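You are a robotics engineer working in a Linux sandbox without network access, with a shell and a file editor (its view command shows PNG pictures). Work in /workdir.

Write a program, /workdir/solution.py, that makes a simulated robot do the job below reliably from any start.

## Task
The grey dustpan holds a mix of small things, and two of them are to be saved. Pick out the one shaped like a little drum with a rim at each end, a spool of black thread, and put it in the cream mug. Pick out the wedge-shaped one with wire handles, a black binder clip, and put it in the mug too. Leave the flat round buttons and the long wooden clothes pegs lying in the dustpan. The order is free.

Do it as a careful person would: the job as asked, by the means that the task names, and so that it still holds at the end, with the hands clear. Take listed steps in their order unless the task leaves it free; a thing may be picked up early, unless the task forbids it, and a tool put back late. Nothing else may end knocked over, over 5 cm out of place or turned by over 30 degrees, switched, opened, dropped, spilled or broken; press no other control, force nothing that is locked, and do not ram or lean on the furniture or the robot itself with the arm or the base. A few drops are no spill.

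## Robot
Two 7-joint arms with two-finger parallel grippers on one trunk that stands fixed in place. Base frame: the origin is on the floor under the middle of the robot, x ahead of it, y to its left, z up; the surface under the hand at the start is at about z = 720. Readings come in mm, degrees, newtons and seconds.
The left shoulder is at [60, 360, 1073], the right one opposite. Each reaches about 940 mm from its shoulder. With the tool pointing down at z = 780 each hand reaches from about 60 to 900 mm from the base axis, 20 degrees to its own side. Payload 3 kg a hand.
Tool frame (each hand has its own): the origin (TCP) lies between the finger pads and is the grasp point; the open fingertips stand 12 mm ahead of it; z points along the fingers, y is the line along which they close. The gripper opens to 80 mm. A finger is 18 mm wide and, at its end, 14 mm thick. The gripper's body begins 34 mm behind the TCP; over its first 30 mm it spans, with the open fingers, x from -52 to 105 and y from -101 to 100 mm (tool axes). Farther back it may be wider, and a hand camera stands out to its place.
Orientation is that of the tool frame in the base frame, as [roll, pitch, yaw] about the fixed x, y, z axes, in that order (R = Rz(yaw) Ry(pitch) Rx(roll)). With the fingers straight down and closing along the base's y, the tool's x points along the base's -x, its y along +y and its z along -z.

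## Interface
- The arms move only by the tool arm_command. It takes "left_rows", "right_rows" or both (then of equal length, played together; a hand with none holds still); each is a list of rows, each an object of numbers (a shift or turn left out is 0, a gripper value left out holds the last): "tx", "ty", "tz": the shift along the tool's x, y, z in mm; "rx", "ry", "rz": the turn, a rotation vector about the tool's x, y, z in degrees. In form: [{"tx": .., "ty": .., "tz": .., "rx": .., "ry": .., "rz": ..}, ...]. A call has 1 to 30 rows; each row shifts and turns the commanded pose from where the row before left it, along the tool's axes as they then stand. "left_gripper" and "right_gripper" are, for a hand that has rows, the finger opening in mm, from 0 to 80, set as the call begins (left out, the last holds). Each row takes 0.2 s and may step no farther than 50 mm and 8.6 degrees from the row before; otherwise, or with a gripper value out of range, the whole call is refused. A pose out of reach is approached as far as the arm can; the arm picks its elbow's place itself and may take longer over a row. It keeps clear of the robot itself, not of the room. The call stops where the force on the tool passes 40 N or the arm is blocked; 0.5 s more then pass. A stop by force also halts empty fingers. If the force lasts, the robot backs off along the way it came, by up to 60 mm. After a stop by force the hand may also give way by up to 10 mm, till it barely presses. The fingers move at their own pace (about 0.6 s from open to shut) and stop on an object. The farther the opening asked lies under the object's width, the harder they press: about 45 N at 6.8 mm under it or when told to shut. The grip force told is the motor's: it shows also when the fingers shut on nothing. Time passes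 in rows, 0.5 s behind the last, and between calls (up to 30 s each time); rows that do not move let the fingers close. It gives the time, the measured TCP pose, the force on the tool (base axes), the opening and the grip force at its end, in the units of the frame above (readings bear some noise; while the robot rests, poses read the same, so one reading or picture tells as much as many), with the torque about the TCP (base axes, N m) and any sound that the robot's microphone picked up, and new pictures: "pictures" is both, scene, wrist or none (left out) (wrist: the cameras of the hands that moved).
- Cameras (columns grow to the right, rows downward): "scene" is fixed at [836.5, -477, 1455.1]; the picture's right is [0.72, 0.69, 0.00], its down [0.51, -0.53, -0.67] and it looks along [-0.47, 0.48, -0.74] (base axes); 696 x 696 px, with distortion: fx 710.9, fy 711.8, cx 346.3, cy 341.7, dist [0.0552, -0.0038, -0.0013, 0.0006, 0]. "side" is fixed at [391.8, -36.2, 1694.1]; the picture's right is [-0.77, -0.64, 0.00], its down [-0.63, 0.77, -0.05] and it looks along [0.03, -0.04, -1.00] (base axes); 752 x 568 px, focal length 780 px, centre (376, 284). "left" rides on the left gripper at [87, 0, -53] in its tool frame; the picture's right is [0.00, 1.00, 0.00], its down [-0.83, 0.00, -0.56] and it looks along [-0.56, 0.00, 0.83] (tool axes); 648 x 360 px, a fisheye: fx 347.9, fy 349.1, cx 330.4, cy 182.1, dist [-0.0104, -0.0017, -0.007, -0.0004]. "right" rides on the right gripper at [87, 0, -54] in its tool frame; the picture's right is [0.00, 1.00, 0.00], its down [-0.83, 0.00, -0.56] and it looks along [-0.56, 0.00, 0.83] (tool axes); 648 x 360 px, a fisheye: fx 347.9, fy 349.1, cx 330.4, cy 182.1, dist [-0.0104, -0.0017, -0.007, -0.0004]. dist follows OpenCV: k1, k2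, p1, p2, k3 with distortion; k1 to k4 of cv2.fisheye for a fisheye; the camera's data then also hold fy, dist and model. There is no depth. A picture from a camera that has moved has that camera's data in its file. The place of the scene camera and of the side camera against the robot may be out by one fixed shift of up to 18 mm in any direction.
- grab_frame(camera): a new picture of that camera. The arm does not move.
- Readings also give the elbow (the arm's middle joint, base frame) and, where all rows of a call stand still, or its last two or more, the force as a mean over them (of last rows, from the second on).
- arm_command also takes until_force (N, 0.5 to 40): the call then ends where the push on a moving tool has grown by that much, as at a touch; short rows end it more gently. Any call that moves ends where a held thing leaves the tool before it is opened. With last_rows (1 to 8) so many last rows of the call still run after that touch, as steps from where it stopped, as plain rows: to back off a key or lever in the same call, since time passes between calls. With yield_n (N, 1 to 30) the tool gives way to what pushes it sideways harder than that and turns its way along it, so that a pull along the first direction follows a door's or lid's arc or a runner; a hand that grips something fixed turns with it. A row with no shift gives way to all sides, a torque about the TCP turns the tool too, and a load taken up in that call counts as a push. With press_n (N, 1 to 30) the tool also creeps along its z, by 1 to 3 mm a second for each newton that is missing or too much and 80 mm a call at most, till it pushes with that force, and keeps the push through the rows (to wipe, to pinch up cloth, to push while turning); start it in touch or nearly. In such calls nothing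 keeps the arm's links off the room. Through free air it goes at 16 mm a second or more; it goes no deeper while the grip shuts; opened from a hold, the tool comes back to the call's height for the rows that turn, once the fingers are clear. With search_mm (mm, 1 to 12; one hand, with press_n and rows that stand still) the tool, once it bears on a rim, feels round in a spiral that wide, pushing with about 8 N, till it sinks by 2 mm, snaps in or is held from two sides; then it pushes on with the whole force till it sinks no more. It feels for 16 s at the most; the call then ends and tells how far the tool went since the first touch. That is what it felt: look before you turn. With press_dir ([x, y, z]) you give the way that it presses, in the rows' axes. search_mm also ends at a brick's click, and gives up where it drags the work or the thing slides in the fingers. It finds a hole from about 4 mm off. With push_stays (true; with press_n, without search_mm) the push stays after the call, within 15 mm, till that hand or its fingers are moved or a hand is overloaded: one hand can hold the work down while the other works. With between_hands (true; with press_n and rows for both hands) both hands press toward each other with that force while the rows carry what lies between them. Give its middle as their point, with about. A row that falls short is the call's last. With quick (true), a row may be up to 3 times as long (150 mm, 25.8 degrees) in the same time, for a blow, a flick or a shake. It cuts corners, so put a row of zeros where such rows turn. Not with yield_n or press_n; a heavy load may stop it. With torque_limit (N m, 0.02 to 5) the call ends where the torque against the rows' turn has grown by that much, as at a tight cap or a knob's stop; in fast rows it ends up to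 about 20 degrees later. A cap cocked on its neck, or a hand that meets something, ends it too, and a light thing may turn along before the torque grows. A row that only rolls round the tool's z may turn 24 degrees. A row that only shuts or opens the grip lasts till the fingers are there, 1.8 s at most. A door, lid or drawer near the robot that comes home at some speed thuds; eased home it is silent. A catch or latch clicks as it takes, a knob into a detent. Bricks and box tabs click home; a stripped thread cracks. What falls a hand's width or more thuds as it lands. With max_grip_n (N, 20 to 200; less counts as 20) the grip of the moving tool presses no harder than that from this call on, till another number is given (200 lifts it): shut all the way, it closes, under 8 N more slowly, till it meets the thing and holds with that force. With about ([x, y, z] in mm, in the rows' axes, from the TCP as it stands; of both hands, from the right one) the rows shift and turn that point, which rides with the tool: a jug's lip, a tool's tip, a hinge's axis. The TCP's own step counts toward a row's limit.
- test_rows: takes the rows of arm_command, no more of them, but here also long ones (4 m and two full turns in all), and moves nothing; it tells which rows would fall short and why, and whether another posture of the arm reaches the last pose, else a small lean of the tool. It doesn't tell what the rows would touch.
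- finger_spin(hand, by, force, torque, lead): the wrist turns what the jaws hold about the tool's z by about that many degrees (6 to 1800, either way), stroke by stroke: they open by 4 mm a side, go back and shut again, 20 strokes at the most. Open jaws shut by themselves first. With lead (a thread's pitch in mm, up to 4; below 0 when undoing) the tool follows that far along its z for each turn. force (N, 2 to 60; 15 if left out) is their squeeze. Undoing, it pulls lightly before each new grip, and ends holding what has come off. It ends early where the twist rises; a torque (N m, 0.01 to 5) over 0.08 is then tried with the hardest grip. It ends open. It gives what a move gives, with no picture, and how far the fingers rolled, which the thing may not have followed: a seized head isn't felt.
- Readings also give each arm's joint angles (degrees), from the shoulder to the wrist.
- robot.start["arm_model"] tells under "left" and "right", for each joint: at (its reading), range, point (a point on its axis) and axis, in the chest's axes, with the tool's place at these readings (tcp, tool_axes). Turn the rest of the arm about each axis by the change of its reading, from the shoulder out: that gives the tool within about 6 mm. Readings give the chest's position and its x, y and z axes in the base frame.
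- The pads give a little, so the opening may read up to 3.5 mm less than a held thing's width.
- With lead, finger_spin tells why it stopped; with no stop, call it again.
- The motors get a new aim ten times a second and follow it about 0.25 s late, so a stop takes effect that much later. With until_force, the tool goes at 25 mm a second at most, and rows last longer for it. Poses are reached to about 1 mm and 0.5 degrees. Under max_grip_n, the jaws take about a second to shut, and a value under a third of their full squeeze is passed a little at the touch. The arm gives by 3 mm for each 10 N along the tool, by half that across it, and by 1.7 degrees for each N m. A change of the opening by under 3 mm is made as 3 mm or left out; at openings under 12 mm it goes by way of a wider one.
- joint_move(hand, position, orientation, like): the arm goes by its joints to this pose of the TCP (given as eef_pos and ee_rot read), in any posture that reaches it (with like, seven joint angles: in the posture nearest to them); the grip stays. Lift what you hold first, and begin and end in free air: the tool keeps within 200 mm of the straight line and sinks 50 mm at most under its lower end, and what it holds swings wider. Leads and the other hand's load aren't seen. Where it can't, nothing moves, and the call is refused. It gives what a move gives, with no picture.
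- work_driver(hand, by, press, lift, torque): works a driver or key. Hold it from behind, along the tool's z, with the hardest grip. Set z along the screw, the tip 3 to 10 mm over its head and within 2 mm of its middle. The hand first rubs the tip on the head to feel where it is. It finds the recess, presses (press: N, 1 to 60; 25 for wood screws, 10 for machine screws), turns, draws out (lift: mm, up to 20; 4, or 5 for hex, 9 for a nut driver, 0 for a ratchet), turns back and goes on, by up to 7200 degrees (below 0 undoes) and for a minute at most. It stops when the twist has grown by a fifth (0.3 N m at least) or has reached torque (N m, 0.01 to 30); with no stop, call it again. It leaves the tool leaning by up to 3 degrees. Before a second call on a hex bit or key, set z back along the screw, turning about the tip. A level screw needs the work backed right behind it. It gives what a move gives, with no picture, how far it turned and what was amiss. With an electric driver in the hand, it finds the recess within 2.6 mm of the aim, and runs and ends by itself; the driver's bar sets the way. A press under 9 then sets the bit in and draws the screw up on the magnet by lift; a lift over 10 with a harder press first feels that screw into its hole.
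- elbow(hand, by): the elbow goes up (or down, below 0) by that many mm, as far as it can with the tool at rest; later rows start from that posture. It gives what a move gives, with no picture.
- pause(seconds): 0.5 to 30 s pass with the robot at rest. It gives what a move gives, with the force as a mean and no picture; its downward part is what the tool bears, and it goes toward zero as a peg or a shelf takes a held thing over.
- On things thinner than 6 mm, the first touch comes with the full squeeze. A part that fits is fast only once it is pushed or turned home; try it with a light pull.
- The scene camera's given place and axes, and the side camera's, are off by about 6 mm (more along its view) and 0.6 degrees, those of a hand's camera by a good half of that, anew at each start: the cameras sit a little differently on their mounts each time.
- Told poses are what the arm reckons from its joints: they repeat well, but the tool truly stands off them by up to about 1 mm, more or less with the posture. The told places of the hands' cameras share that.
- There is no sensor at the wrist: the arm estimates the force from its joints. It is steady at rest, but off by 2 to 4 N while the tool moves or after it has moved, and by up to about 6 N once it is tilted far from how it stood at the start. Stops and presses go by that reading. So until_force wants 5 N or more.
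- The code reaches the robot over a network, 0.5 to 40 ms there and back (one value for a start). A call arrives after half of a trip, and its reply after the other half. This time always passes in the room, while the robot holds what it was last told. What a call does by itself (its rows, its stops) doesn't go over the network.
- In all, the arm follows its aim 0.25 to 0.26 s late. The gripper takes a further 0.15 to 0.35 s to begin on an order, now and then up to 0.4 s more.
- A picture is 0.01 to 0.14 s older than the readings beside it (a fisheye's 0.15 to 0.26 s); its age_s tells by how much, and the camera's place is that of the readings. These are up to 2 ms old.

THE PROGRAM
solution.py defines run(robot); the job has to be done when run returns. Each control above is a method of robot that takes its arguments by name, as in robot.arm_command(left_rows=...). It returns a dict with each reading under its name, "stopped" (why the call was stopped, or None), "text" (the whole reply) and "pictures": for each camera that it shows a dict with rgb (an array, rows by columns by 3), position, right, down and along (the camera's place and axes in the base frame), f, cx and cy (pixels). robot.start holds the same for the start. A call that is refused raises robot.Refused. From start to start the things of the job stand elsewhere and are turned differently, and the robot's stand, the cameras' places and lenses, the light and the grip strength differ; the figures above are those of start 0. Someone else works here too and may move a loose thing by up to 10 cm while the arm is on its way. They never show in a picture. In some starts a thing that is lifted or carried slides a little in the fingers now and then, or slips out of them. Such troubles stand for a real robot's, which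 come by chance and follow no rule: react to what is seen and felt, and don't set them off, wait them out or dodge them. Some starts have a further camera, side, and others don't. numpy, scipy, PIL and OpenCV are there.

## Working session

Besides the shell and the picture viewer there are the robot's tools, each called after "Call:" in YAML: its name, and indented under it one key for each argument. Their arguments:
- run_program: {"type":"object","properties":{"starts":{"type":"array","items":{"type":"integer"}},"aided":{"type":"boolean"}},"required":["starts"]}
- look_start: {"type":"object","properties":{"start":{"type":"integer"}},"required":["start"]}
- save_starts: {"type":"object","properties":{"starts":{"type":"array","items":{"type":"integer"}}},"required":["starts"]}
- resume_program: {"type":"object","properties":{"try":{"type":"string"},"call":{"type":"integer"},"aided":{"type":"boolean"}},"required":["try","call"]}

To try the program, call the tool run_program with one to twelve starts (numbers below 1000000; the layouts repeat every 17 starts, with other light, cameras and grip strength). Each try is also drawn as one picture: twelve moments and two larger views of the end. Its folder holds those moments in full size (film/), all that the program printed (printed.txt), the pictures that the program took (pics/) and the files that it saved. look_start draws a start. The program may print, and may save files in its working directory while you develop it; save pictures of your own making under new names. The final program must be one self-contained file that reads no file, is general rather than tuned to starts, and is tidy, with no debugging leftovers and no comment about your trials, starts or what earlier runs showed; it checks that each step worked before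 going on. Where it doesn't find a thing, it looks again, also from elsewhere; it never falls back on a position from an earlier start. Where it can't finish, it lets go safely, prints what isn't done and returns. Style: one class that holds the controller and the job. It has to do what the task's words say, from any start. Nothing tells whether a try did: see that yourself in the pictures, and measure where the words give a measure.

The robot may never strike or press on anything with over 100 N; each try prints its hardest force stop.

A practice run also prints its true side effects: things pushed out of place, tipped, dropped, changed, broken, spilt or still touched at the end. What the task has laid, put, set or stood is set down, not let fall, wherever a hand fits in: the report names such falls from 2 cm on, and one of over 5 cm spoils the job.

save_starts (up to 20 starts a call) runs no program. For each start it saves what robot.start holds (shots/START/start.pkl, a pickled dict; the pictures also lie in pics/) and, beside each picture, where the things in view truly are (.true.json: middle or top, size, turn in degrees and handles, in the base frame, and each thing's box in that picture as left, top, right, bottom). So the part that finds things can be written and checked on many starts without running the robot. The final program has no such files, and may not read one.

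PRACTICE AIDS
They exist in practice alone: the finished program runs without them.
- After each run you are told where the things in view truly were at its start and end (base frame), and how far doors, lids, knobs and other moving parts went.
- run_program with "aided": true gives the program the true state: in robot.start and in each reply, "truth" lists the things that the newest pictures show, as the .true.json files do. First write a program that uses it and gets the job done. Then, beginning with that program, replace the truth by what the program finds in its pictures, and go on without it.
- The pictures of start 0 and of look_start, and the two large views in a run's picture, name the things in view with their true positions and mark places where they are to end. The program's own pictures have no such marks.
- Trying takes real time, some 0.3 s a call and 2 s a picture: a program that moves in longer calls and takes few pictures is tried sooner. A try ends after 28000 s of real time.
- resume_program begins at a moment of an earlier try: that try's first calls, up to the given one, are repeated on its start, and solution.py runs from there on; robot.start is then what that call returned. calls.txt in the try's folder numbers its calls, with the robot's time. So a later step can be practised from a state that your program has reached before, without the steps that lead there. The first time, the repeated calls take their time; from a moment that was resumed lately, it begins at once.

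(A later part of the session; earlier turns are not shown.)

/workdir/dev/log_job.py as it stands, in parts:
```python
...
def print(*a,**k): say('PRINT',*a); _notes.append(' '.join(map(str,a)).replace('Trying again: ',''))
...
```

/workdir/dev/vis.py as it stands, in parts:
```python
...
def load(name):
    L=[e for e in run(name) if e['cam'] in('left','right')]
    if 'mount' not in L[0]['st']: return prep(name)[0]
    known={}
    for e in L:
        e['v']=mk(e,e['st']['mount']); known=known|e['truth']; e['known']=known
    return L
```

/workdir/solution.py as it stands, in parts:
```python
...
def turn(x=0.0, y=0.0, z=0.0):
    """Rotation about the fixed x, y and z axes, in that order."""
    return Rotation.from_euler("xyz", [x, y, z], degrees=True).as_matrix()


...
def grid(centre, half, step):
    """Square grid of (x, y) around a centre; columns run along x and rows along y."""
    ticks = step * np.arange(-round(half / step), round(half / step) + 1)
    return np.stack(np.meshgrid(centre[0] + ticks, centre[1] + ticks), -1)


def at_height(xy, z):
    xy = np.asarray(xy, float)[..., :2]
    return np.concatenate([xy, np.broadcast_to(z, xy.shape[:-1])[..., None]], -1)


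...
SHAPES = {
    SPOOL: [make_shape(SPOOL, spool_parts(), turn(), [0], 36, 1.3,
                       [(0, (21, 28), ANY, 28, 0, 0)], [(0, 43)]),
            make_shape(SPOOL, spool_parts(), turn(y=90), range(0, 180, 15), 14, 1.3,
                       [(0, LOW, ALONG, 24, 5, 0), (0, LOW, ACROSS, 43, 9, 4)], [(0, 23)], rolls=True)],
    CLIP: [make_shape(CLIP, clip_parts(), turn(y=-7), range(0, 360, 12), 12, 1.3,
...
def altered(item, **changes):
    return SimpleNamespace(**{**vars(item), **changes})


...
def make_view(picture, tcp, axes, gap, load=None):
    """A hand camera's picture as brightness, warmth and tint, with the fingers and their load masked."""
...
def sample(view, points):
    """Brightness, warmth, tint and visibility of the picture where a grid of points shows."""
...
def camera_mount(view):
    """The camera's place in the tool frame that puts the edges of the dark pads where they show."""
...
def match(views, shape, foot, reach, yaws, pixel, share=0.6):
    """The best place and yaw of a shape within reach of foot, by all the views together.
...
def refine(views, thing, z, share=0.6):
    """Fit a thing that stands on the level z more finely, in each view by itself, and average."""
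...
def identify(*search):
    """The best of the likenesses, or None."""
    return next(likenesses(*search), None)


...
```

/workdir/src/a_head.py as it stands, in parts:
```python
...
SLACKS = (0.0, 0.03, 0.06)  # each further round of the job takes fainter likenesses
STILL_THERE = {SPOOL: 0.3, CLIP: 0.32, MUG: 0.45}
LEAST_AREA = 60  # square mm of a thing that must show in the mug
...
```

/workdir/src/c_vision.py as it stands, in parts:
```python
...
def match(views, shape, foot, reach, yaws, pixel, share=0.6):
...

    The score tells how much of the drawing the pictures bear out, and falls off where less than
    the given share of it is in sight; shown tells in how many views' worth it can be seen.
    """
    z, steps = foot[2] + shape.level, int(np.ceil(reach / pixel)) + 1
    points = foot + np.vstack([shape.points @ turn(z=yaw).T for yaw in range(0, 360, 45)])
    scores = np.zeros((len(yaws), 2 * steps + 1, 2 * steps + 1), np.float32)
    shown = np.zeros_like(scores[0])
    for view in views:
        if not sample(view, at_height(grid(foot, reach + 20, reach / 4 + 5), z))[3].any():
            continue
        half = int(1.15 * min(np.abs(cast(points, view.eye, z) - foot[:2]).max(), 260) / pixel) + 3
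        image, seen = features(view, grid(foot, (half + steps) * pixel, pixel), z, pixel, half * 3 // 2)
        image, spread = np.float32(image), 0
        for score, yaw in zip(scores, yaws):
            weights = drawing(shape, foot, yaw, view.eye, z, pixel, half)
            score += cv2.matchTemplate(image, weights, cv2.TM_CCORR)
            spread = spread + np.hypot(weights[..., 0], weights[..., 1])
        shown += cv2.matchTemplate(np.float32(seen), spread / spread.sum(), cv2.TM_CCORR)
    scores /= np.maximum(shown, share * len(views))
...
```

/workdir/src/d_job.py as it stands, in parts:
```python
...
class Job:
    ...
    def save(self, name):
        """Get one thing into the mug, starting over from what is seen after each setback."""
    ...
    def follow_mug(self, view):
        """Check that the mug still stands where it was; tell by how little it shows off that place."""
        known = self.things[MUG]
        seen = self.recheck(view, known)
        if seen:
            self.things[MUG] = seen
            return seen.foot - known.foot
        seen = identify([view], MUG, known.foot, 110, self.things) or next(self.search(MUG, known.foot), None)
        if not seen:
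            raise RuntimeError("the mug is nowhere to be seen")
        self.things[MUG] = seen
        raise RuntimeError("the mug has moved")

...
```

View /workdir/runs/024_start5112/film.png

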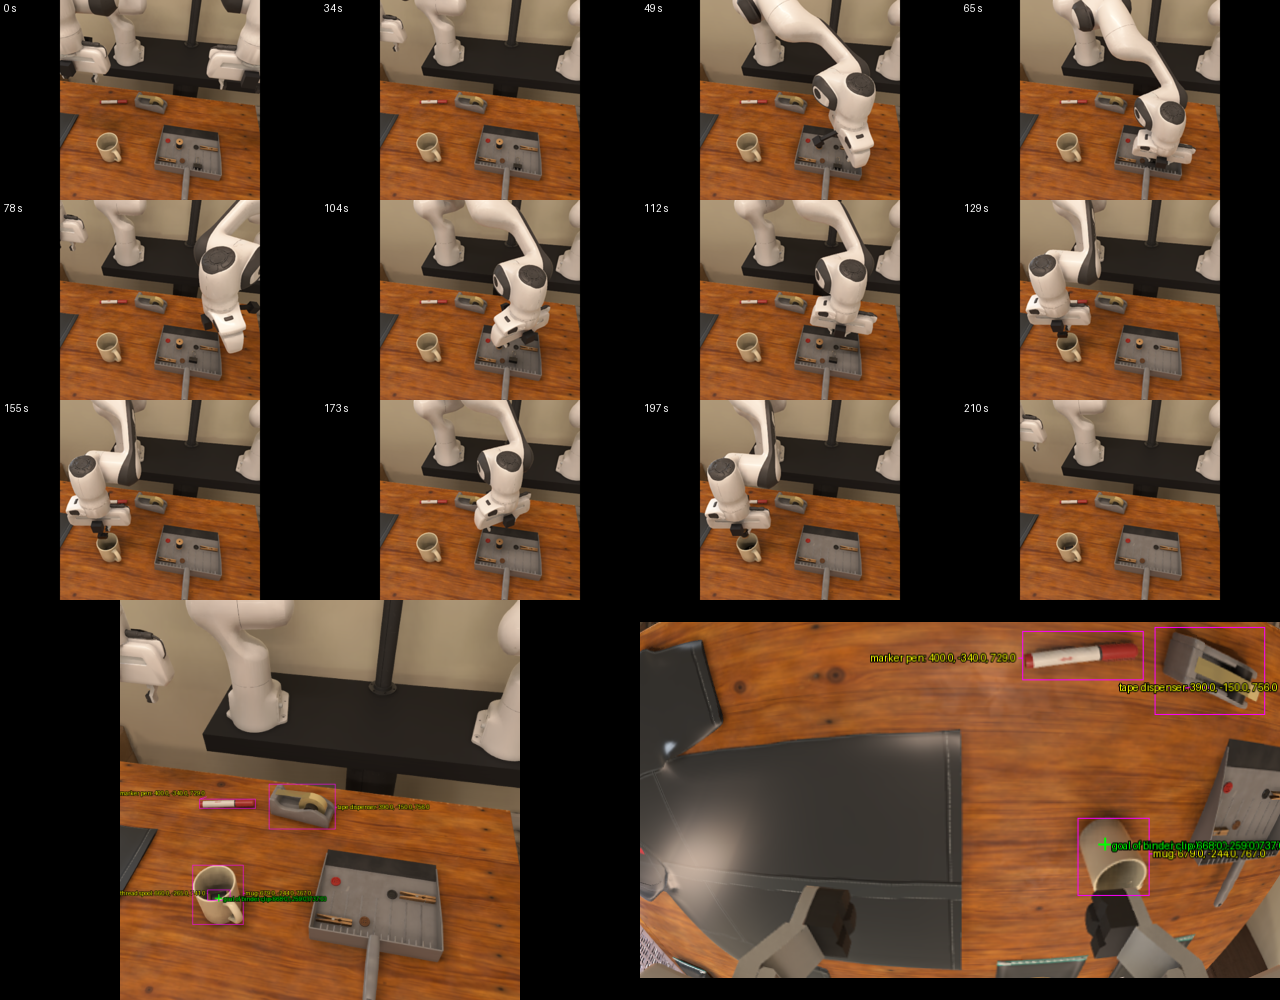

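View /workdir/runs/024_start61006/film.png

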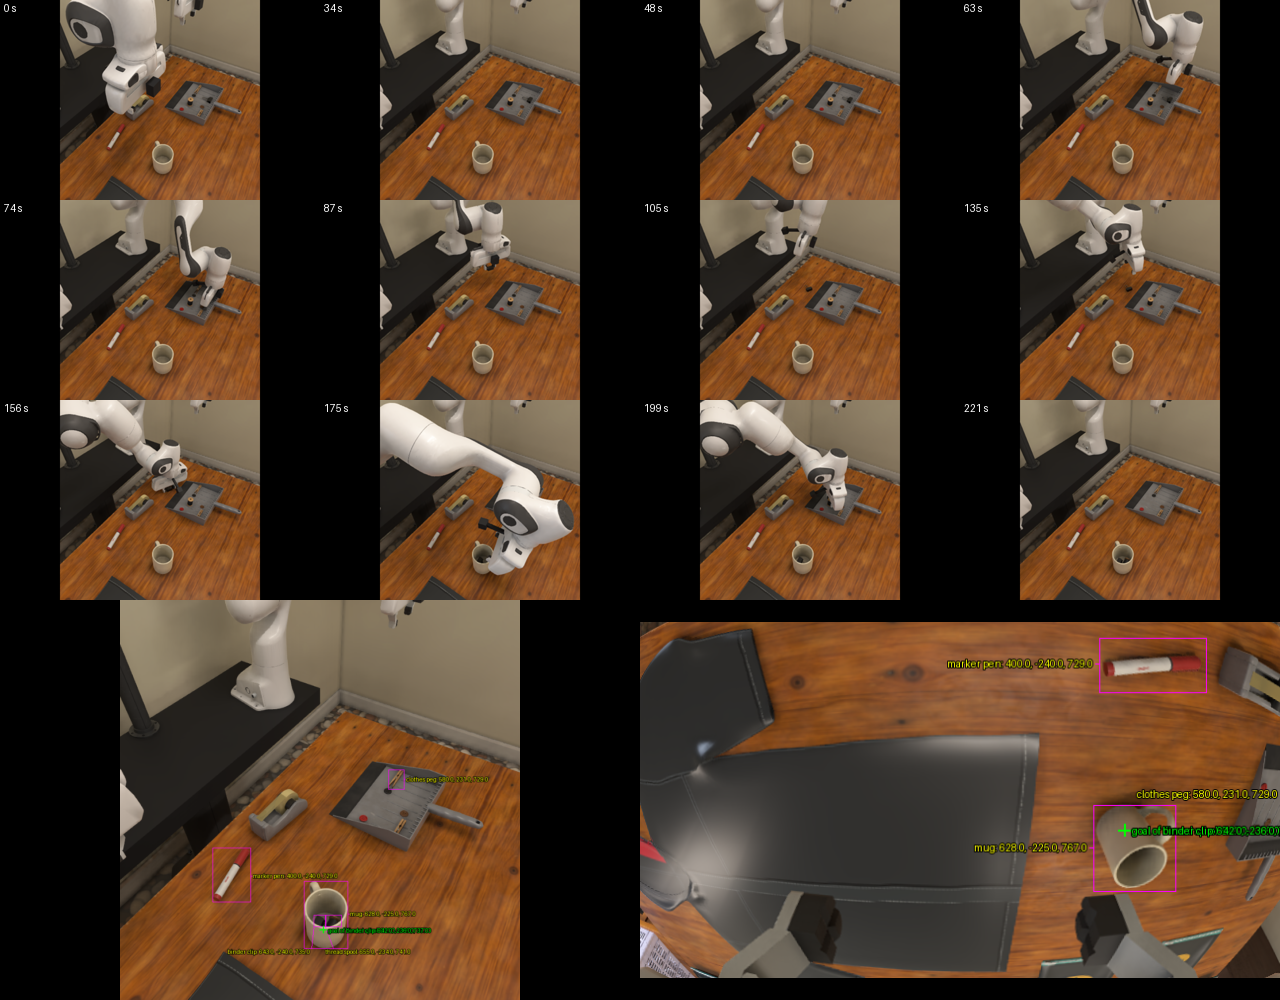

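```bash
cd /workdir; cat > dev/mugalarm.py <<'P'
import sys,json,numpy as np
sys.path.insert(0,'/workdir')
import solution as S
from PIL import Image
def view(run,n,gap=80,load=None,mount=None):
    p=json.load(open(f'/workdir/runs/{run}/pics/{n}.json')); p['rgb']=np.array(Image.open(f'/workdir/runs/{run}/pics/{n}.png').convert('RGB'))
    p0=json.load(open(f'/workdir/runs/{run}/pics/000_{n.split("_")[1]}.json'))
    C=np.array([p['right'],p['down'],p['along']]).T
    M=np.array([[0,1,0],[-.83,0,-.56],[-.56,0,.83]]).T; M/=np.linalg.norm(M,axis=0)
    R=C@M.T; tcp=np.array(p['position'])-R@[87,0,-53.5]
    v=S.make_view(p,tcp,R,gap,load)
    if mount is not None: v.eye=v.tcp+v.tool@mount
    return v
for run,truth,later,gap in (('024_start5112',(679,-244,53),['053_right','055_right','059_right','061_right'],30),('024_start5116',(638,-209,-170),['059_right','061_right','065_right','067_right'],30),('024_start61007',(629,-104,-99),['034_left','036_left','082_right','085_right','088_right'],30)):
    c=np.array(truth[:2])-19*np.array([np.cos(np.radians(truth[2])),np.sin(np.radians(truth[2]))])
    print(run,'true',c.round(1),truth[2])
    first=[n for n in sorted(__import__('os').listdir(f'/workdir/runs/{run}/pics')) if n.endswith('.png') and not n.startswith('000')]
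    mounts={h:S.camera_mount(view(run,next(n for n in first if h in n)[:-4])) for h in('left','right')}
    print(' mounts',mounts)
    for pair,spot in ((first[:2],(640,140)),(first[2:4],(640,-140))):
        vs=[view(run,n[:-4],mount=mounts[n[4:-4]]) for n in pair]
        m=S.identify(vs,S.MUG,spot,S.VIEW_HALF,{})
        print(' survey',pair,m and (m.foot.round(1),round(m.yaw),round(m.score,2)))
        if m: break
    for n in later:
        v=view(run,n,gap,mount=mounts[n[4:]])
        r=S.refine([v],m,720,.3); i=S.identify([v],S.MUG,m.foot,110,{})
        print(' ',n,'tcp',v.tcp.round(),'refine',r.foot.round(1),round(r.yaw),round(r.score,2),'identify',i and (i.foot.round(1),round(i.yaw),round(i.score,2)))
P
python3 dev/mugalarm.py
```

```text
024_start5112 true [ 667.6 -259.2] 53
 mounts {'left': array([ 84.16519558,   2.40267074, -54.00411979]), 'right': array([ 89.15355576,  -1.43420209, -59.51281395])}
 survey ['003_left.png', '006_left.png'] None
 survey ['010_right.png', '013_right.png'] (array([ 668. , -261.2,  720. ]), 54, np.float64(0.7))
  053_right tcp [ 654. -263.  887.] refine [ 668.  -259.4  720. ] 52 0.64 identify (array([ 668. , -259.4,  720. ]), 207, np.float64(0.57))
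  055_right tcp [ 656. -262.  816.] refine [ 669.4 -260.1  720. ] 51 0.49 identify None
  059_right tcp [ 632. -234.  968.] refine [ 668.7 -259.9  720. ] 53 0.67 identify (array([ 668.7, -259.6,  720. ]), 55, np.float64(0.68))
  061_right tcp [ 641. -295.  968.] refine [ 667.5 -259.8  720. ] 52 0.67 identify (array([ 667.4, -259.8,  720. ]), 52, np.float64(0.68))
024_start5116 true [ 656.7 -205.7] -170
 mounts {'left': array([ 82.4497561 ,  -0.49499573, -45.60549059]), 'right': array([ 88.45857588,   3.60056821, -57.60663965])}
 survey ['003_left.png', '006_left.png'] None
 survey ['010_right.png', '013_right.png'] (array([ 656.6, -207.5,  720. ]), 178, np.float64(0.6))
  059_right tcp [ 644. -210.  886.] refine [ 657.6 -206.6  720. ] 184 0.64 identify (array([ 657.7, -206.5,  720. ]), 89, np.float64(0.55))
  061_right tcp [ 646. -209.  816.] refine [ 658.8 -206.6  720. ] 184 0.45 identify None
  065_right tcp [ 619. -184.  968.] refine [ 656.2 -206.5  720. ] 176 0.66 identify (array([ 656.4, -206.4,  720. ]), 189, np.float64(0.74))
  067_right tcp [ 635. -245.  967.] refine [ 657.2 -207.1  720. ] 184 0.62 identify (array([ 657.3, -207.1,  720. ]), 190, np.float64(0.71))
024_start61007 true [632.  -85.2] -99
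 mounts {'left': array([ 89.64675842,   0.49906038, -60.69151879]), 'right': array([ 88.20539632,  -3.09779725, -55.2053307 ])}
 survey ['004_left.png', '006_left.png'] None
 survey ['010_right.png', '013_right.png'] (array([633.5, -86.2, 720. ]), 260, np.float64(0.73))
  034_left tcp [644. -98. 886.] refine [633.8 -89.  720. ] 260 0.68 identify (array([633.6, -89.3, 720. ]), 326, np.float64(0.62))
  036_left tcp [644. -98. 830.] refine [633.2 -89.2 720. ] 262 0.59 identify (array([632.7, -89.6, 720. ]), 147, np.float64(0.52))
  082_right tcp [629. -91. 885.] refine [632.7 -86.9 720. ] 261 0.59 identify (array([632.6, -86.8, 720. ]), 210, np.float64(0.54))
  085_right tcp [628. -89. 830.] refine [633.6 -86.5 720. ] 260 0.49 identify None
  088_right tcp [591. -72. 967.] refine [634.4 -86.9 720. ] 260 0.46 identify None
```

```bash
cd /workdir; ls runs/*/log.pkl | sed 's/_start.*//' | sort | uniq -c; nproc; cat > dev/mugthr.py <<'P'
import sys,glob,pickle,numpy as np,cv2
sys.path.insert(0,'/workdir')
import solution as S
from multiprocessing import Pool
from types import SimpleNamespace as N
cv2.setNumThreads(1)
def job(f):
    out=[]; rng=np.random.default_rng(1)
    try: log=pickle.load(open(f,'rb'))
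    except Exception as e: return out
    for n,(tag,hand,p,st,truth) in enumerate(log):
        if tag not in('deliver','in_mug') or 'things' not in st: continue
        p=dict(p); p['rgb']=cv2.imdecode(p['rgb'],-1)
        v=S.make_view(p,np.array(st[hand+'_eef_pos']),S.turn(*st[hand+'_ee_rot']),st[hand+'_finger_gap'],st['load'])
        if st.get('mount') is not None: v.eye=v.tcp+v.tool@st['mount']
        k,foot,yaw=st['things'][S.MUG]; m=N(shape=S.SHAPES[S.MUG][0],foot=np.array(foot),yaw=yaw,score=1)
        r=S.refine([v],m,720,.3)
        wrong=[]
        for d in (9,12,16,22,30,45,60,80):
            a=rng.uniform(0,360); off=S.turn(z=a)@[d,0,0]
            # the mug is off by d: the hand stands over where it was expected, so shift the expectation only
            w=S.refine([v],S.altered(m,foot=r.foot+off),720,.3)
            wrong.append((d,w.score,np.linalg.norm(w.foot-r.foot-off),np.linalg.norm(w.foot-r.foot)))
        kind=tag if tag=='in_mug' else ('low' if v.tcp[2]<865 else 'high')
        out.append((f,n,kind,r.score,np.linalg.norm(r.foot-m.foot),wrong))
    return out
if __name__=='__main__':
    fs=sorted(glob.glob('/workdir/runs/01[5-9]_*/log.pkl')+glob.glob('/workdir/runs/02*/log.pkl'))
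    with Pool(4) as P: R=sum(P.map(job,fs,1),[])
    pickle.dump(R,open('/tmp/mugthr.pkl','wb'))
    for kind in('high','low','in_mug'):
        K=[r for r in R if r[2]==kind]; s=np.sort([r[3] for r in K]); print(kind,len(K),'true scores',s[:10].round(2),'median',np.median(s).round(2))
        for i,d in enumerate((9,12,16,22,30,45,60,80)):
            w=np.array([r[5][i] for r in K if r[3]>.35]); bad=w[w[:,3]>4]
            print('   off',d,'top wrong scores',np.sort(bad[:,1])[::-1][:4].round(2))
P
OMP_NUM_THREADS=1 timeout 560 python3 dev/mugthr.py
```

```text
      1 runs/002
      1 runs/003
      1 runs/004
      8 runs/005
      1 runs/006
      4 runs/007
      4 runs/008
      4 runs/009
      6 runs/010
      6 runs/011
      1 runs/013
      1 runs/014
      4 runs/015
      3 runs/016
      4 runs/017
     12 runs/018
      2 runs/020
      1 runs/021
      1 runs/022
2
high 54 true scores [0.51 0.52 0.61 0.61 0.61 0.62 0.62 0.62 0.63 0.63] median 0.65
   off 9 top wrong scores []
   off 12 top wrong scores [0.57 0.55 0.55 0.55]
   off 16 top wrong scores [0.53 0.51 0.51 0.5 ]
   off 22 top wrong scores [0.41 0.38 0.37 0.35]
   off 30 top wrong scores [0.25 0.23 0.23 0.23]
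   off 45 top wrong scores [0.16 0.15 0.15 0.14]
   off 60 top wrong scores [0.29 0.15 0.14 0.14]
   off 80 top wrong scores [0.16 0.14 0.13 0.12]
low 48 true scores [0.   0.   0.46 0.53 0.53 0.53 0.53 0.55 0.56 0.57] median 0.63
   off 9 top wrong scores [0.56 0.52 0.52 0.48]
   off 12 top wrong scores [0.57 0.53 0.53 0.51]
   off 16 top wrong scores [0.51 0.48 0.48 0.48]
   off 22 top wrong scores [0.49 0.46 0.46 0.45]
   off 30 top wrong scores [0.33 0.31 0.25 0.2 ]
   off 45 top wrong scores [0.2  0.18 0.18 0.17]
   off 60 top wrong scores [0.19 0.17 0.17 0.16]
   off 80 top wrong scores [0.13 0.12 0.11 0.09]
in_mug 101 true scores [0.57 0.59 0.59 0.6  0.6  0.6  0.61 0.61 0.61 0.61] median 0.68
   off 9 top wrong scores []
   off 12 top wrong scores [0.49 0.47 0.46 0.46]
   off 16 top wrong scores [0.5  0.49 0.47 0.47]
   off 22 top wrong scores [0.31 0.3  0.3  0.29]
   off 30 top wrong scores [0.16 0.15 0.15 0.15]
   off 45 top wrong scores [0.12 0.1  0.09 0.07]
   off 60 top wrong scores [0.13 0.13 0.12 0.12]
   off 80 top wrong scores [0.15 0.15 0.14 0.14]
```

```bash
cd /workdir; python3 - <<'P'
import pickle,numpy as np
R=pickle.load(open('/tmp/mugthr.pkl','rb'))
for kind in('high','low','in_mug'):
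    W=np.array([w for r in R if r[2]==kind and r[3]>.35 for w in r[5]])
    still=W[W[:,2]<=4]
    print(kind,'wrong fits that also show a shift <=4 mm: n',len(still),'top scores',np.sort(still[:,1])[::-1][:5].round(2))
    for t in(.45,.38):
        p=W[W[:,1]>t]; print('   limit',t,'largest error left',p[:,3].max().round(1))
print([(r[0][14:],r[1],round(r[3],2)) for r in R if r[3]<.5])
P
```

```text
high wrong fits that also show a shift <=4 mm: n 16 top scores [0.15 0.14 0.14 0.14 0.14]
   limit 0.45 largest error left 8.3
   limit 0.38 largest error left 14.7
low wrong fits that also show a shift <=4 mm: n 12 top scores [0.56 0.52 0.52 0.5  0.49]
   limit 0.45 largest error left 14.1
   limit 0.38 largest error left 14.7
in_mug wrong fits that also show a shift <=4 mm: n 19 top scores [0.13 0.13 0.12 0.09 0.07]
   limit 0.45 largest error left 5.4
   limit 0.38 largest error left 8.1
[('017_start5/log.pkl', 178, np.float64(0.46)), ('018_start206/log.pkl', 15, np.float64(0.0)), ('018_start206/log.pkl', 19, np.float64(0.0))]
```

```bash
cd /workdir; python3 - <<'P'
from PIL import Image
fs=['024_start5112/pics/055_right','024_start5116/pics/061_right','024_start61007/pics/085_right','024_start61007/pics/088_right']
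W=Image.new('RGB',(1296,720))
for i,f in enumerate(fs):
    W.paste(Image.open(f'runs/{f}.png'),(648*(i%2),360*(i//2)))
W.save('/tmp/m.png')
P
cut -c1-60 runs/024_start61007/calls.txt | sed -n 60,78p
```

```text
60 169.9 s arm_command
61 173.4 s arm_command
62 173.4 s grab_frame
63 176.9 s arm_command
64 176.9 s grab_frame
65 180.8 s arm_command
66 183.6 s arm_command
67 183.6 s grab_frame
68 187.1 s arm_command
69 187.1 s grab_frame
70 198.3 s arm_command
71 198.3 s grab_frame
72 201.9 s arm_command
73 201.9 s grab_frame
74 204.2 s arm_command
75 205.9 s arm_command
76 209.0 s arm_command
77 209.0 s grab_frame
78 212.8 s arm_command
```

View /tmp/m.png

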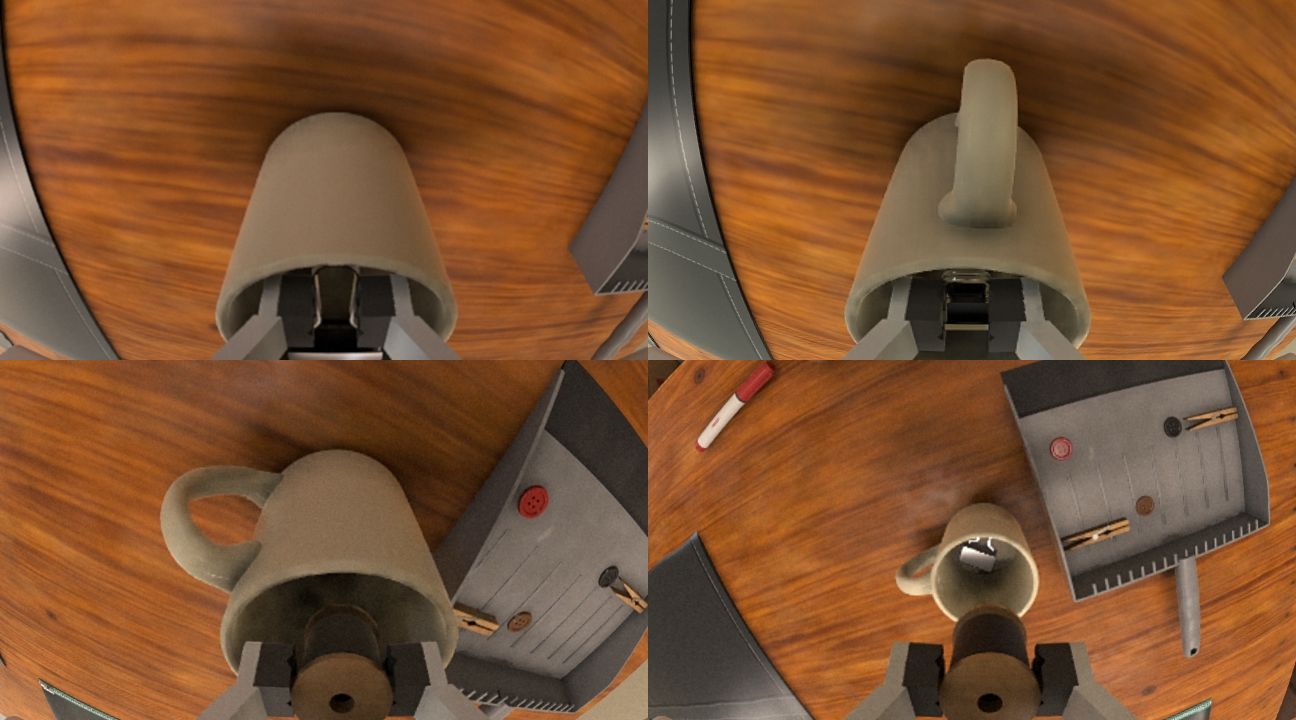

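```bash
cd /workdir; sed -i 's/STILL_THERE = {SPOOL: 0.3, CLIP: 0.32, MUG: 0.45}/STILL_THERE = {SPOOL: 0.3, CLIP: 0.32, MUG: 0.4}/' src/a_head.py; sed -i 's/RuntimeError("the mug has moved")/RuntimeError("the mug seems to have moved")/' src/d_job.py; dev/build.sh; diff dev/final_v2.py solution.py
```

```text
1080 solution.py
47c47
< STILL_THERE = {SPOOL: 0.3, CLIP: 0.32, MUG: 0.45}
---
> STILL_THERE = {SPOOL: 0.3, CLIP: 0.32, MUG: 0.4}
935c935
<         raise RuntimeError("the mug has moved")
---
>         raise RuntimeError("the mug seems to have moved")
```

Call:
run_program:
  starts: [5112,5116,61007]

```text
start 5112: the program ran to its end; ended at 211 s after 76 calls; force stops 0; side effects: none; picture: runs/025_start5112/film.png
truly, at the start (base frame, mm): thread spool middle [590.0, 10.0, 745.0], turned 90.0 degrees; mug middle [679.0, -244.0, 767.0], turned 53.0 degrees; binder clip middle [650.0, 90.0, 732.0], turned 90.0 degrees; clothes peg middle [580.0, 131.0, 729.0], turned 90.0 degrees; button middle [580.0, 80.0, 726.0], turned 90.0 degrees; dustpan middle [658.0, 50.0, 752.0], turned -180.0 degrees; button middle [650.0, 30.0, 725.0], turned 90.0 degrees; marker pen middle [400.0, -340.0, 729.0], turned 102.0 degrees; clothes peg middle [660.0, -30.0, 728.0], turned 90.0 degrees; button middle [570.0, -40.0, 726.0], turned 90.0 degrees; tape dispenser middle [390.0, -150.0, 756.0], turned 82.0 degrees
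truly, at the end (base frame, mm): thread spool middle [663.0, -267.0, 741.0], turned 31.0 degrees; mug middle [679.0, -244.0, 767.0], turned 53.0 degrees; binder clip middle [670.0, -258.0, 735.0], turned 109.0 degrees; marker pen middle [400.0, -340.0, 729.0], turned 102.0 degrees; tape dispenser middle [390.0, -150.0, 756.0], turned 82.0 degrees
truly, parts that move: M pouch zip pull turns from 0 (shut) to 175 (open) degrees: -0 at the start, -0 to -0 on the way, -0 at the end; M pouch zip slider slides from 191 (shut) to 0 (open) mm: 0 at the start, 0 to 0 on the way, 0 at the end; L pouch zip slider slides from 191 (shut) to 0 (open) mm: 0 at the start, 0 to 0 on the way, 0 at the end; L pouch zip pull turns from 0 (shut) to 175 (open) degrees: -0 at the start, -0 to -0 on the way, -0 at the end
Trying again: the binder clip seems to have moved.
Trying again: the mug seems to have moved.
The spool and the binder clip are in the mug.

start 5116: the program ran to its end; ended at 228 s after 84 calls; force stops 0; side effects: none; picture: runs/025_start5116/film.png
truly, at the start (base frame, mm): thread spool middle [590.0, 110.0, 745.0], turned 90.0 degrees; mug middle [638.0, -209.0, 767.0], turned -170.0 degrees; binder clip middle [650.0, 190.0, 732.0], turned 90.0 degrees; clothes peg middle [580.0, 231.0, 729.0], turned 90.0 degrees; button middle [580.0, 180.0, 726.0], turned 90.0 degrees; marker pen middle [400.0, -240.0, 729.0], turned 102.0 degrees; dustpan middle [658.0, 150.0, 752.0], turned -180.0 degrees; tape dispenser middle [390.0, -50.0, 756.0], turned 82.0 degrees; button middle [650.0, 130.0, 725.0], turned 90.0 degrees; button middle [570.0, 60.0, 726.0], turned 90.0 degrees; clothes peg middle [660.0, 70.0, 728.0], turned 90.0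 degrees
truly, at the end (base frame, mm): thread spool middle [640.0, -203.0, 754.0], turned 105.0 degrees; mug middle [638.0, -209.0, 767.0], turned -170.0 degrees; binder clip middle [654.0, -206.0, 735.0], turned 105.0 degrees; marker pen middle [400.0, -240.0, 729.0], turned 102.0 degrees; clothes peg middle [580.0, 231.0, 729.0], turned 90.0 degrees
truly, parts that move: M pouch zip pull turns from 0 (shut) to 175 (open) degrees: -0 at the start, -0 to -0 on the way, -0 at the end; M pouch zip slider slides from 191 (shut) to 0 (open) mm: 0 at the start, 0 to 0 on the way, 0 at the end; L pouch zip pull turns from 0 (shut) to 175 (open) degrees: -0 at the start, -0 to -0 on the way, -0 at the end; L pouch zip slider slides from 191 (shut) to 0 (open) mm: 0 at the start, 0 to 0 on the way, 0 at the end
Trying again: the binder clip slipped out of the fingers.
Trying again: the mug seems to have moved.
The spool and the binder clip are in the mug.

start 61007: the program ran to its end; ended at 140 s after 53 calls; force stops 0; side effects: none; picture: runs/025_start61007/film.png
truly, at the start (base frame, mm): thread spool middle [590.0, 60.0, 745.0], turned 90.0 degrees; mug middle [629.0, -105.0, 767.0], turned -99.0 degrees; binder clip middle [650.0, 140.0, 732.0], turned 90.0 degrees; tape dispenser middle [390.0, -100.0, 756.0], turned 82.0 degrees; button middle [570.0, 10.0, 726.0], turned 90.0 degrees; clothes peg middle [580.0, 181.0, 729.0], turned 90.0 degrees; marker pen middle [400.0, -290.0, 729.0], turned 102.0 degrees; clothes peg middle [660.0, 20.0, 728.0], turned 90.0 degrees; button middle [580.0, 130.0, 726.0], turned 90.0 degrees; dustpan middle [658.0, 100.0, 752.0], turned 180.0 degrees
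truly, at the end (base frame, mm): thread spool middle [633.0, -76.0, 749.0], turned 49.0 degrees; mug middle [629.0, -105.0, 767.0], turned -99.0 degrees; binder clip middle [633.0, -89.0, 735.0], turned 56.0 degrees; marker pen middle [400.0, -290.0, 729.0], turned 102.0 degrees
truly, parts that move: M pouch zip pull turns from 0 (shut) to 175 (open) degrees: -0 at the start, -0 to -0 on the way, -0 at the end; M pouch zip slider slides from 191 (shut) to 0 (open) mm: 0 at the start, 0 to 0 on the way, 0 at the end
The spool and the binder clip are in the mug.
```

```bash
cd /workdir; cat > dev/mugl.py <<'P'
import sys,glob,pickle,numpy as np,cv2
sys.path.insert(0,'/workdir')
import solution as S
from types import SimpleNamespace as N
log=pickle.load(open('runs/018_start206/log.pkl','rb')); ims=[]
for n in (14,15,18,19):
    tag,hand,p,st,truth=log[n]; p=dict(p); p['rgb']=cv2.imdecode(p['rgb'],-1)
    for load in (st['load'],None):
        v=S.make_view(p,np.array(st[hand+'_eef_pos']),S.turn(*st[hand+'_ee_rot']),st[hand+'_finger_gap'],load)
        v.eye=v.tcp+v.tool@st['mount']
        k,foot,yaw=st['things'][S.MUG]; m=N(shape=S.SHAPES[S.MUG][0],foot=np.array(foot),yaw=yaw,score=1)
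        f=S.match([v],m.shape,m.foot,7,[yaw],.9,.3); r=S.refine([v],m,720,.3)
        gate=S.sample(v,S.at_height(S.grid(m.foot,27,7/4+5),815))[3].mean()
        print(n,tag,'load' if load is not None else 'none','tcp',v.tcp.round(),'eye z %.0f'%v.eye[2],'score %.2f shown %.2f gate %.2f'%(r.score,f.shown,gate),(r.foot-m.foot).round(1))
        if load is not None: ims.append((p['rgb']*(.45+.55*v.layers[...,3:])).astype(np.uint8))
cv2.imwrite('/tmp/m.png',np.vstack([np.hstack(ims[:2]),np.hstack(ims[2:])])[...,::-1])
P
python3 dev/mugl.py
```

```text
14 deliver load tcp [ 524. -234.  885.] eye z 935 score 0.68 shown 0.83 gate 0.89 [ 1.2  1.7 -0. ]
14 deliver none tcp [ 524. -234.  885.] eye z 935 score 0.68 shown 0.86 gate 0.99 [ 1.2  1.7 -0. ]
15 deliver load tcp [ 527. -232.  815.] eye z 865 score 0.00 shown 0.00 gate 0.00 [-7.2 -7.2 -0. ]
15 deliver none tcp [ 527. -232.  815.] eye z 865 score 0.56 shown 0.41 gate 0.04 [ 0.1 -1.6 -0. ]
18 deliver load tcp [ 528. -233.  885.] eye z 935 score 0.69 shown 0.83 gate 0.89 [-1.2  0.6  0. ]
18 deliver none tcp [ 528. -233.  885.] eye z 935 score 0.69 shown 0.85 gate 0.98 [-1.2  0.6  0. ]
19 deliver load tcp [ 525. -233.  815.] eye z 865 score 0.00 shown 0.00 gate 0.00 [-7.2 -7.2  0. ]
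19 deliver none tcp [ 525. -233.  815.] eye z 865 score 0.56 shown 0.41 gate 0.04 [ 0.6 -1.9  0. ]
```

View /tmp/m.png

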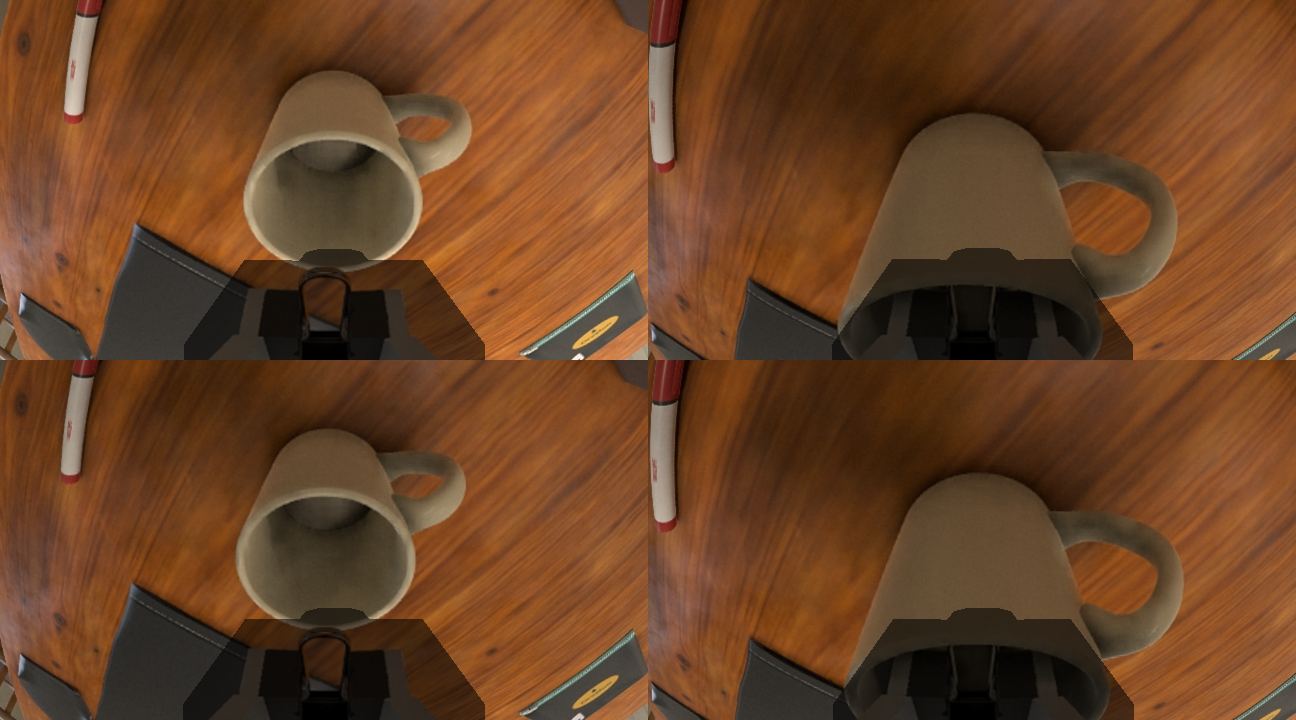

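```bash
cd /workdir; python3 - <<'P'
p='src/c_vision.py'; s=open(p).read()
old="""    for view in views:
        if not sample(view, at_height(grid(foot, reach + 20, reach / 4 + 5), z))[3].any():
            continue
"""
new="""    area = at_height(grid(foot, reach + np.abs(shape.points[:, :2]).max(), reach / 4 + 5), z)
    for view in views:
        if not sample(view, area)[3].any():
            continue
"""
assert s.count(old)==1; open(p,'w').write(s.replace(old,new))
P
dev/build.sh; python3 dev/mugl.py; OMP_NUM_THREADS=1 timeout 500 python3 dev/mugthr.py; python3 - <<'P'
import pickle,numpy as np
R=pickle.load(open('/tmp/mugthr.pkl','rb'))
for kind in('high','low','in_mug'): print(kind,'largest shifts at the true place',np.sort([r[4] for r in R if r[2]==kind])[::-1][:6].round(1))
P
```

```text
1081 solution.py
14 deliver load tcp [ 524. -234.  885.] eye z 935 score 0.68 shown 0.83 gate 0.89 [ 1.2  1.7 -0. ]
14 deliver none tcp [ 524. -234.  885.] eye z 935 score 0.68 shown 0.86 gate 0.99 [ 1.2  1.7 -0. ]
15 deliver load tcp [ 527. -232.  815.] eye z 865 score 0.55 shown 0.41 gate 0.00 [ 0.1 -1.7 -0. ]
15 deliver none tcp [ 527. -232.  815.] eye z 865 score 0.56 shown 0.41 gate 0.04 [ 0.1 -1.6 -0. ]
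18 deliver load tcp [ 528. -233.  885.] eye z 935 score 0.69 shown 0.83 gate 0.89 [-1.2  0.6  0. ]
18 deliver none tcp [ 528. -233.  885.] eye z 935 score 0.69 shown 0.85 gate 0.98 [-1.2  0.6  0. ]
19 deliver load tcp [ 525. -233.  815.] eye z 865 score 0.55 shown 0.41 gate 0.00 [ 0.6 -1.9  0. ]
19 deliver none tcp [ 525. -233.  815.] eye z 865 score 0.56 shown 0.41 gate 0.04 [ 0.6 -1.9  0. ]
high 54 true scores [0.51 0.52 0.61 0.61 0.61 0.62 0.62 0.62 0.63 0.63] median 0.65
   off 9 top wrong scores []
   off 12 top wrong scores [0.57 0.55 0.55 0.55]
   off 16 top wrong scores [0.53 0.51 0.51 0.5 ]
   off 22 top wrong scores [0.41 0.38 0.37 0.35]
   off 30 top wrong scores [0.25 0.23 0.23 0.23]
   off 45 top wrong scores [0.16 0.15 0.15 0.14]
   off 60 top wrong scores [0.29 0.15 0.14 0.14]
   off 80 top wrong scores [0.2  0.16 0.14 0.13]
low 48 true scores [0.46 0.53 0.53 0.53 0.53 0.55 0.55 0.55 0.56 0.57] median 0.63
   off 9 top wrong scores [0.56 0.55 0.53 0.52]
   off 12 top wrong scores [0.57 0.53 0.53 0.51]
   off 16 top wrong scores [0.51 0.51 0.48 0.48]
   off 22 top wrong scores [0.5  0.49 0.47 0.46]
   off 30 top wrong scores [0.4  0.35 0.33 0.33]
   off 45 top wrong scores [0.2  0.19 0.18 0.18]
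   off 60 top wrong scores [0.19 0.18 0.17 0.17]
   off 80 top wrong scores [0.13 0.13 0.12 0.11]
in_mug 101 true scores [0.57 0.59 0.59 0.6  0.6  0.6  0.61 0.61 0.61 0.61] median 0.68
   off 9 top wrong scores []
   off 12 top wrong scores [0.49 0.47 0.46 0.46]
   off 16 top wrong scores [0.5  0.49 0.47 0.47]
   off 22 top wrong scores [0.31 0.3  0.3  0.29]
   off 30 top wrong scores [0.16 0.15 0.15 0.15]
   off 45 top wrong scores [0.12 0.1  0.09 0.07]
   off 60 top wrong scores [0.13 0.13 0.12 0.12]
   off 80 top wrong scores [0.15 0.15 0.14 0.14]
high largest shifts at the true place [2.6 2.5 2.4 2.2 2.1 2.1]
low largest shifts at the true place [2.  2.  1.8 1.7 1.7 1.6]
in_mug largest shifts at the true place [3.2 2.9 2.8 2.7 2.3 2.2]
```

```bash
cd /workdir/dev; OMP_NUM_THREADS=1 timeout 550 python3 -u smoke.py 80 2>&1 | tail -5
```

```text
The spool and the binder clip are in the mug.
```

Call:
run_program:
  starts: [5112,5116]

```text
start 5112: the program ran to its end; ended at 191 s after 71 calls; force stops 0; side effects: none; picture: runs/026_start5112/film.png
truly, at the start (base frame, mm): thread spool middle [590.0, 10.0, 745.0], turned 90.0 degrees; mug middle [679.0, -244.0, 767.0], turned 53.0 degrees; binder clip middle [650.0, 90.0, 732.0], turned 90.0 degrees; clothes peg middle [580.0, 131.0, 729.0], turned 90.0 degrees; button middle [580.0, 80.0, 726.0], turned 90.0 degrees; dustpan middle [658.0, 50.0, 752.0], turned -180.0 degrees; button middle [650.0, 30.0, 725.0], turned 90.0 degrees; marker pen middle [400.0, -340.0, 729.0], turned 102.0 degrees; clothes peg middle [660.0, -30.0, 728.0], turned 90.0 degrees; button middle [570.0, -40.0, 726.0], turned 90.0 degrees; tape dispenser middle [390.0, -150.0, 756.0], turned 82.0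 degrees
truly, at the end (base frame, mm): thread spool middle [652.0, -257.0, 754.0], turned 76.0 degrees; mug middle [679.0, -245.0, 767.0], turned 53.0 degrees; binder clip middle [669.0, -265.0, 735.0], turned 113.0 degrees; marker pen middle [400.0, -340.0, 729.0], turned 102.0 degrees; tape dispenser middle [390.0, -150.0, 756.0], turned 82.0 degrees
truly, parts that move: M pouch zip slider slides from 191 (shut) to 0 (open) mm: 0 at the start, 0 to 0 on the way, 0 at the end; M pouch zip pull turns from 0 (shut) to 175 (open) degrees: -0 at the start, -0 to -0 on the way, -0 at the end; L pouch zip slider slides from 191 (shut) to 0 (open) mm: 0 at the start, 0 to 0 on the way, 0 at the end
Trying again: the binder clip slipped out of the fingers.
The spool and the binder clip are in the mug.

start 5116: the program ran to its end; ended at 184 s after 67 calls; force stops 0; side effects: none; picture: runs/026_start5116/film.png
truly, at the start (base frame, mm): thread spool middle [590.0, 110.0, 745.0], turned 90.0 degrees; mug middle [638.0, -209.0, 767.0], turned -170.0 degrees; binder clip middle [650.0, 190.0, 732.0], turned 90.0 degrees; clothes peg middle [580.0, 231.0, 729.0], turned 90.0 degrees; button middle [580.0, 180.0, 726.0], turned 90.0 degrees; marker pen middle [400.0, -240.0, 729.0], turned 102.0 degrees; dustpan middle [658.0, 150.0, 752.0], turned -180.0 degrees; tape dispenser middle [390.0, -50.0, 756.0], turned 82.0 degrees; button middle [650.0, 130.0, 725.0], turned 90.0 degrees; button middle [570.0, 60.0, 726.0], turned 90.0 degrees; clothes peg middle [660.0, 70.0, 728.0], turned 90.0 degrees
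truly, at the end (base frame, mm): thread spool middle [643.0, -205.0, 741.0], turned 2.0 degrees; mug middle [638.0, -209.0, 767.0], turned -170.0 degrees; binder clip middle [658.0, -204.0, 735.0], turned 79.0 degrees; marker pen middle [400.0, -240.0, 729.0], turned 102.0 degrees; clothes peg middle [580.0, 231.0, 729.0], turned 90.0 degrees
truly, parts that move: M pouch zip pull turns from 0 (shut) to 175 (open) degrees: -0 at the start, -0 to -0 on the way, -0 at the end; M pouch zip slider slides from 191 (shut) to 0 (open) mm: 0 at the start, 0 to 0 on the way, 0 at the end; L pouch zip pull turns from 0 (shut) to 175 (open) degrees: -0 at the start, -0 to -0 on the way, -0 at the end; L pouch zip slider slides from 191 (shut) to 0 (open) mm: 0 at the start, 0 to 0 on the way, 0 at the end
Trying again: the binder clip seems to have moved.
The spool and the binder clip are in the mug.
```

```bash
cd /workdir; cmp solution.py runs/026_start5112/solution.py && echo same; cp solution.py dev/final_v3.py; ls runs | tail -4
```

```text
same
025_start5116
025_start61007
026_start5112
026_start5116
```

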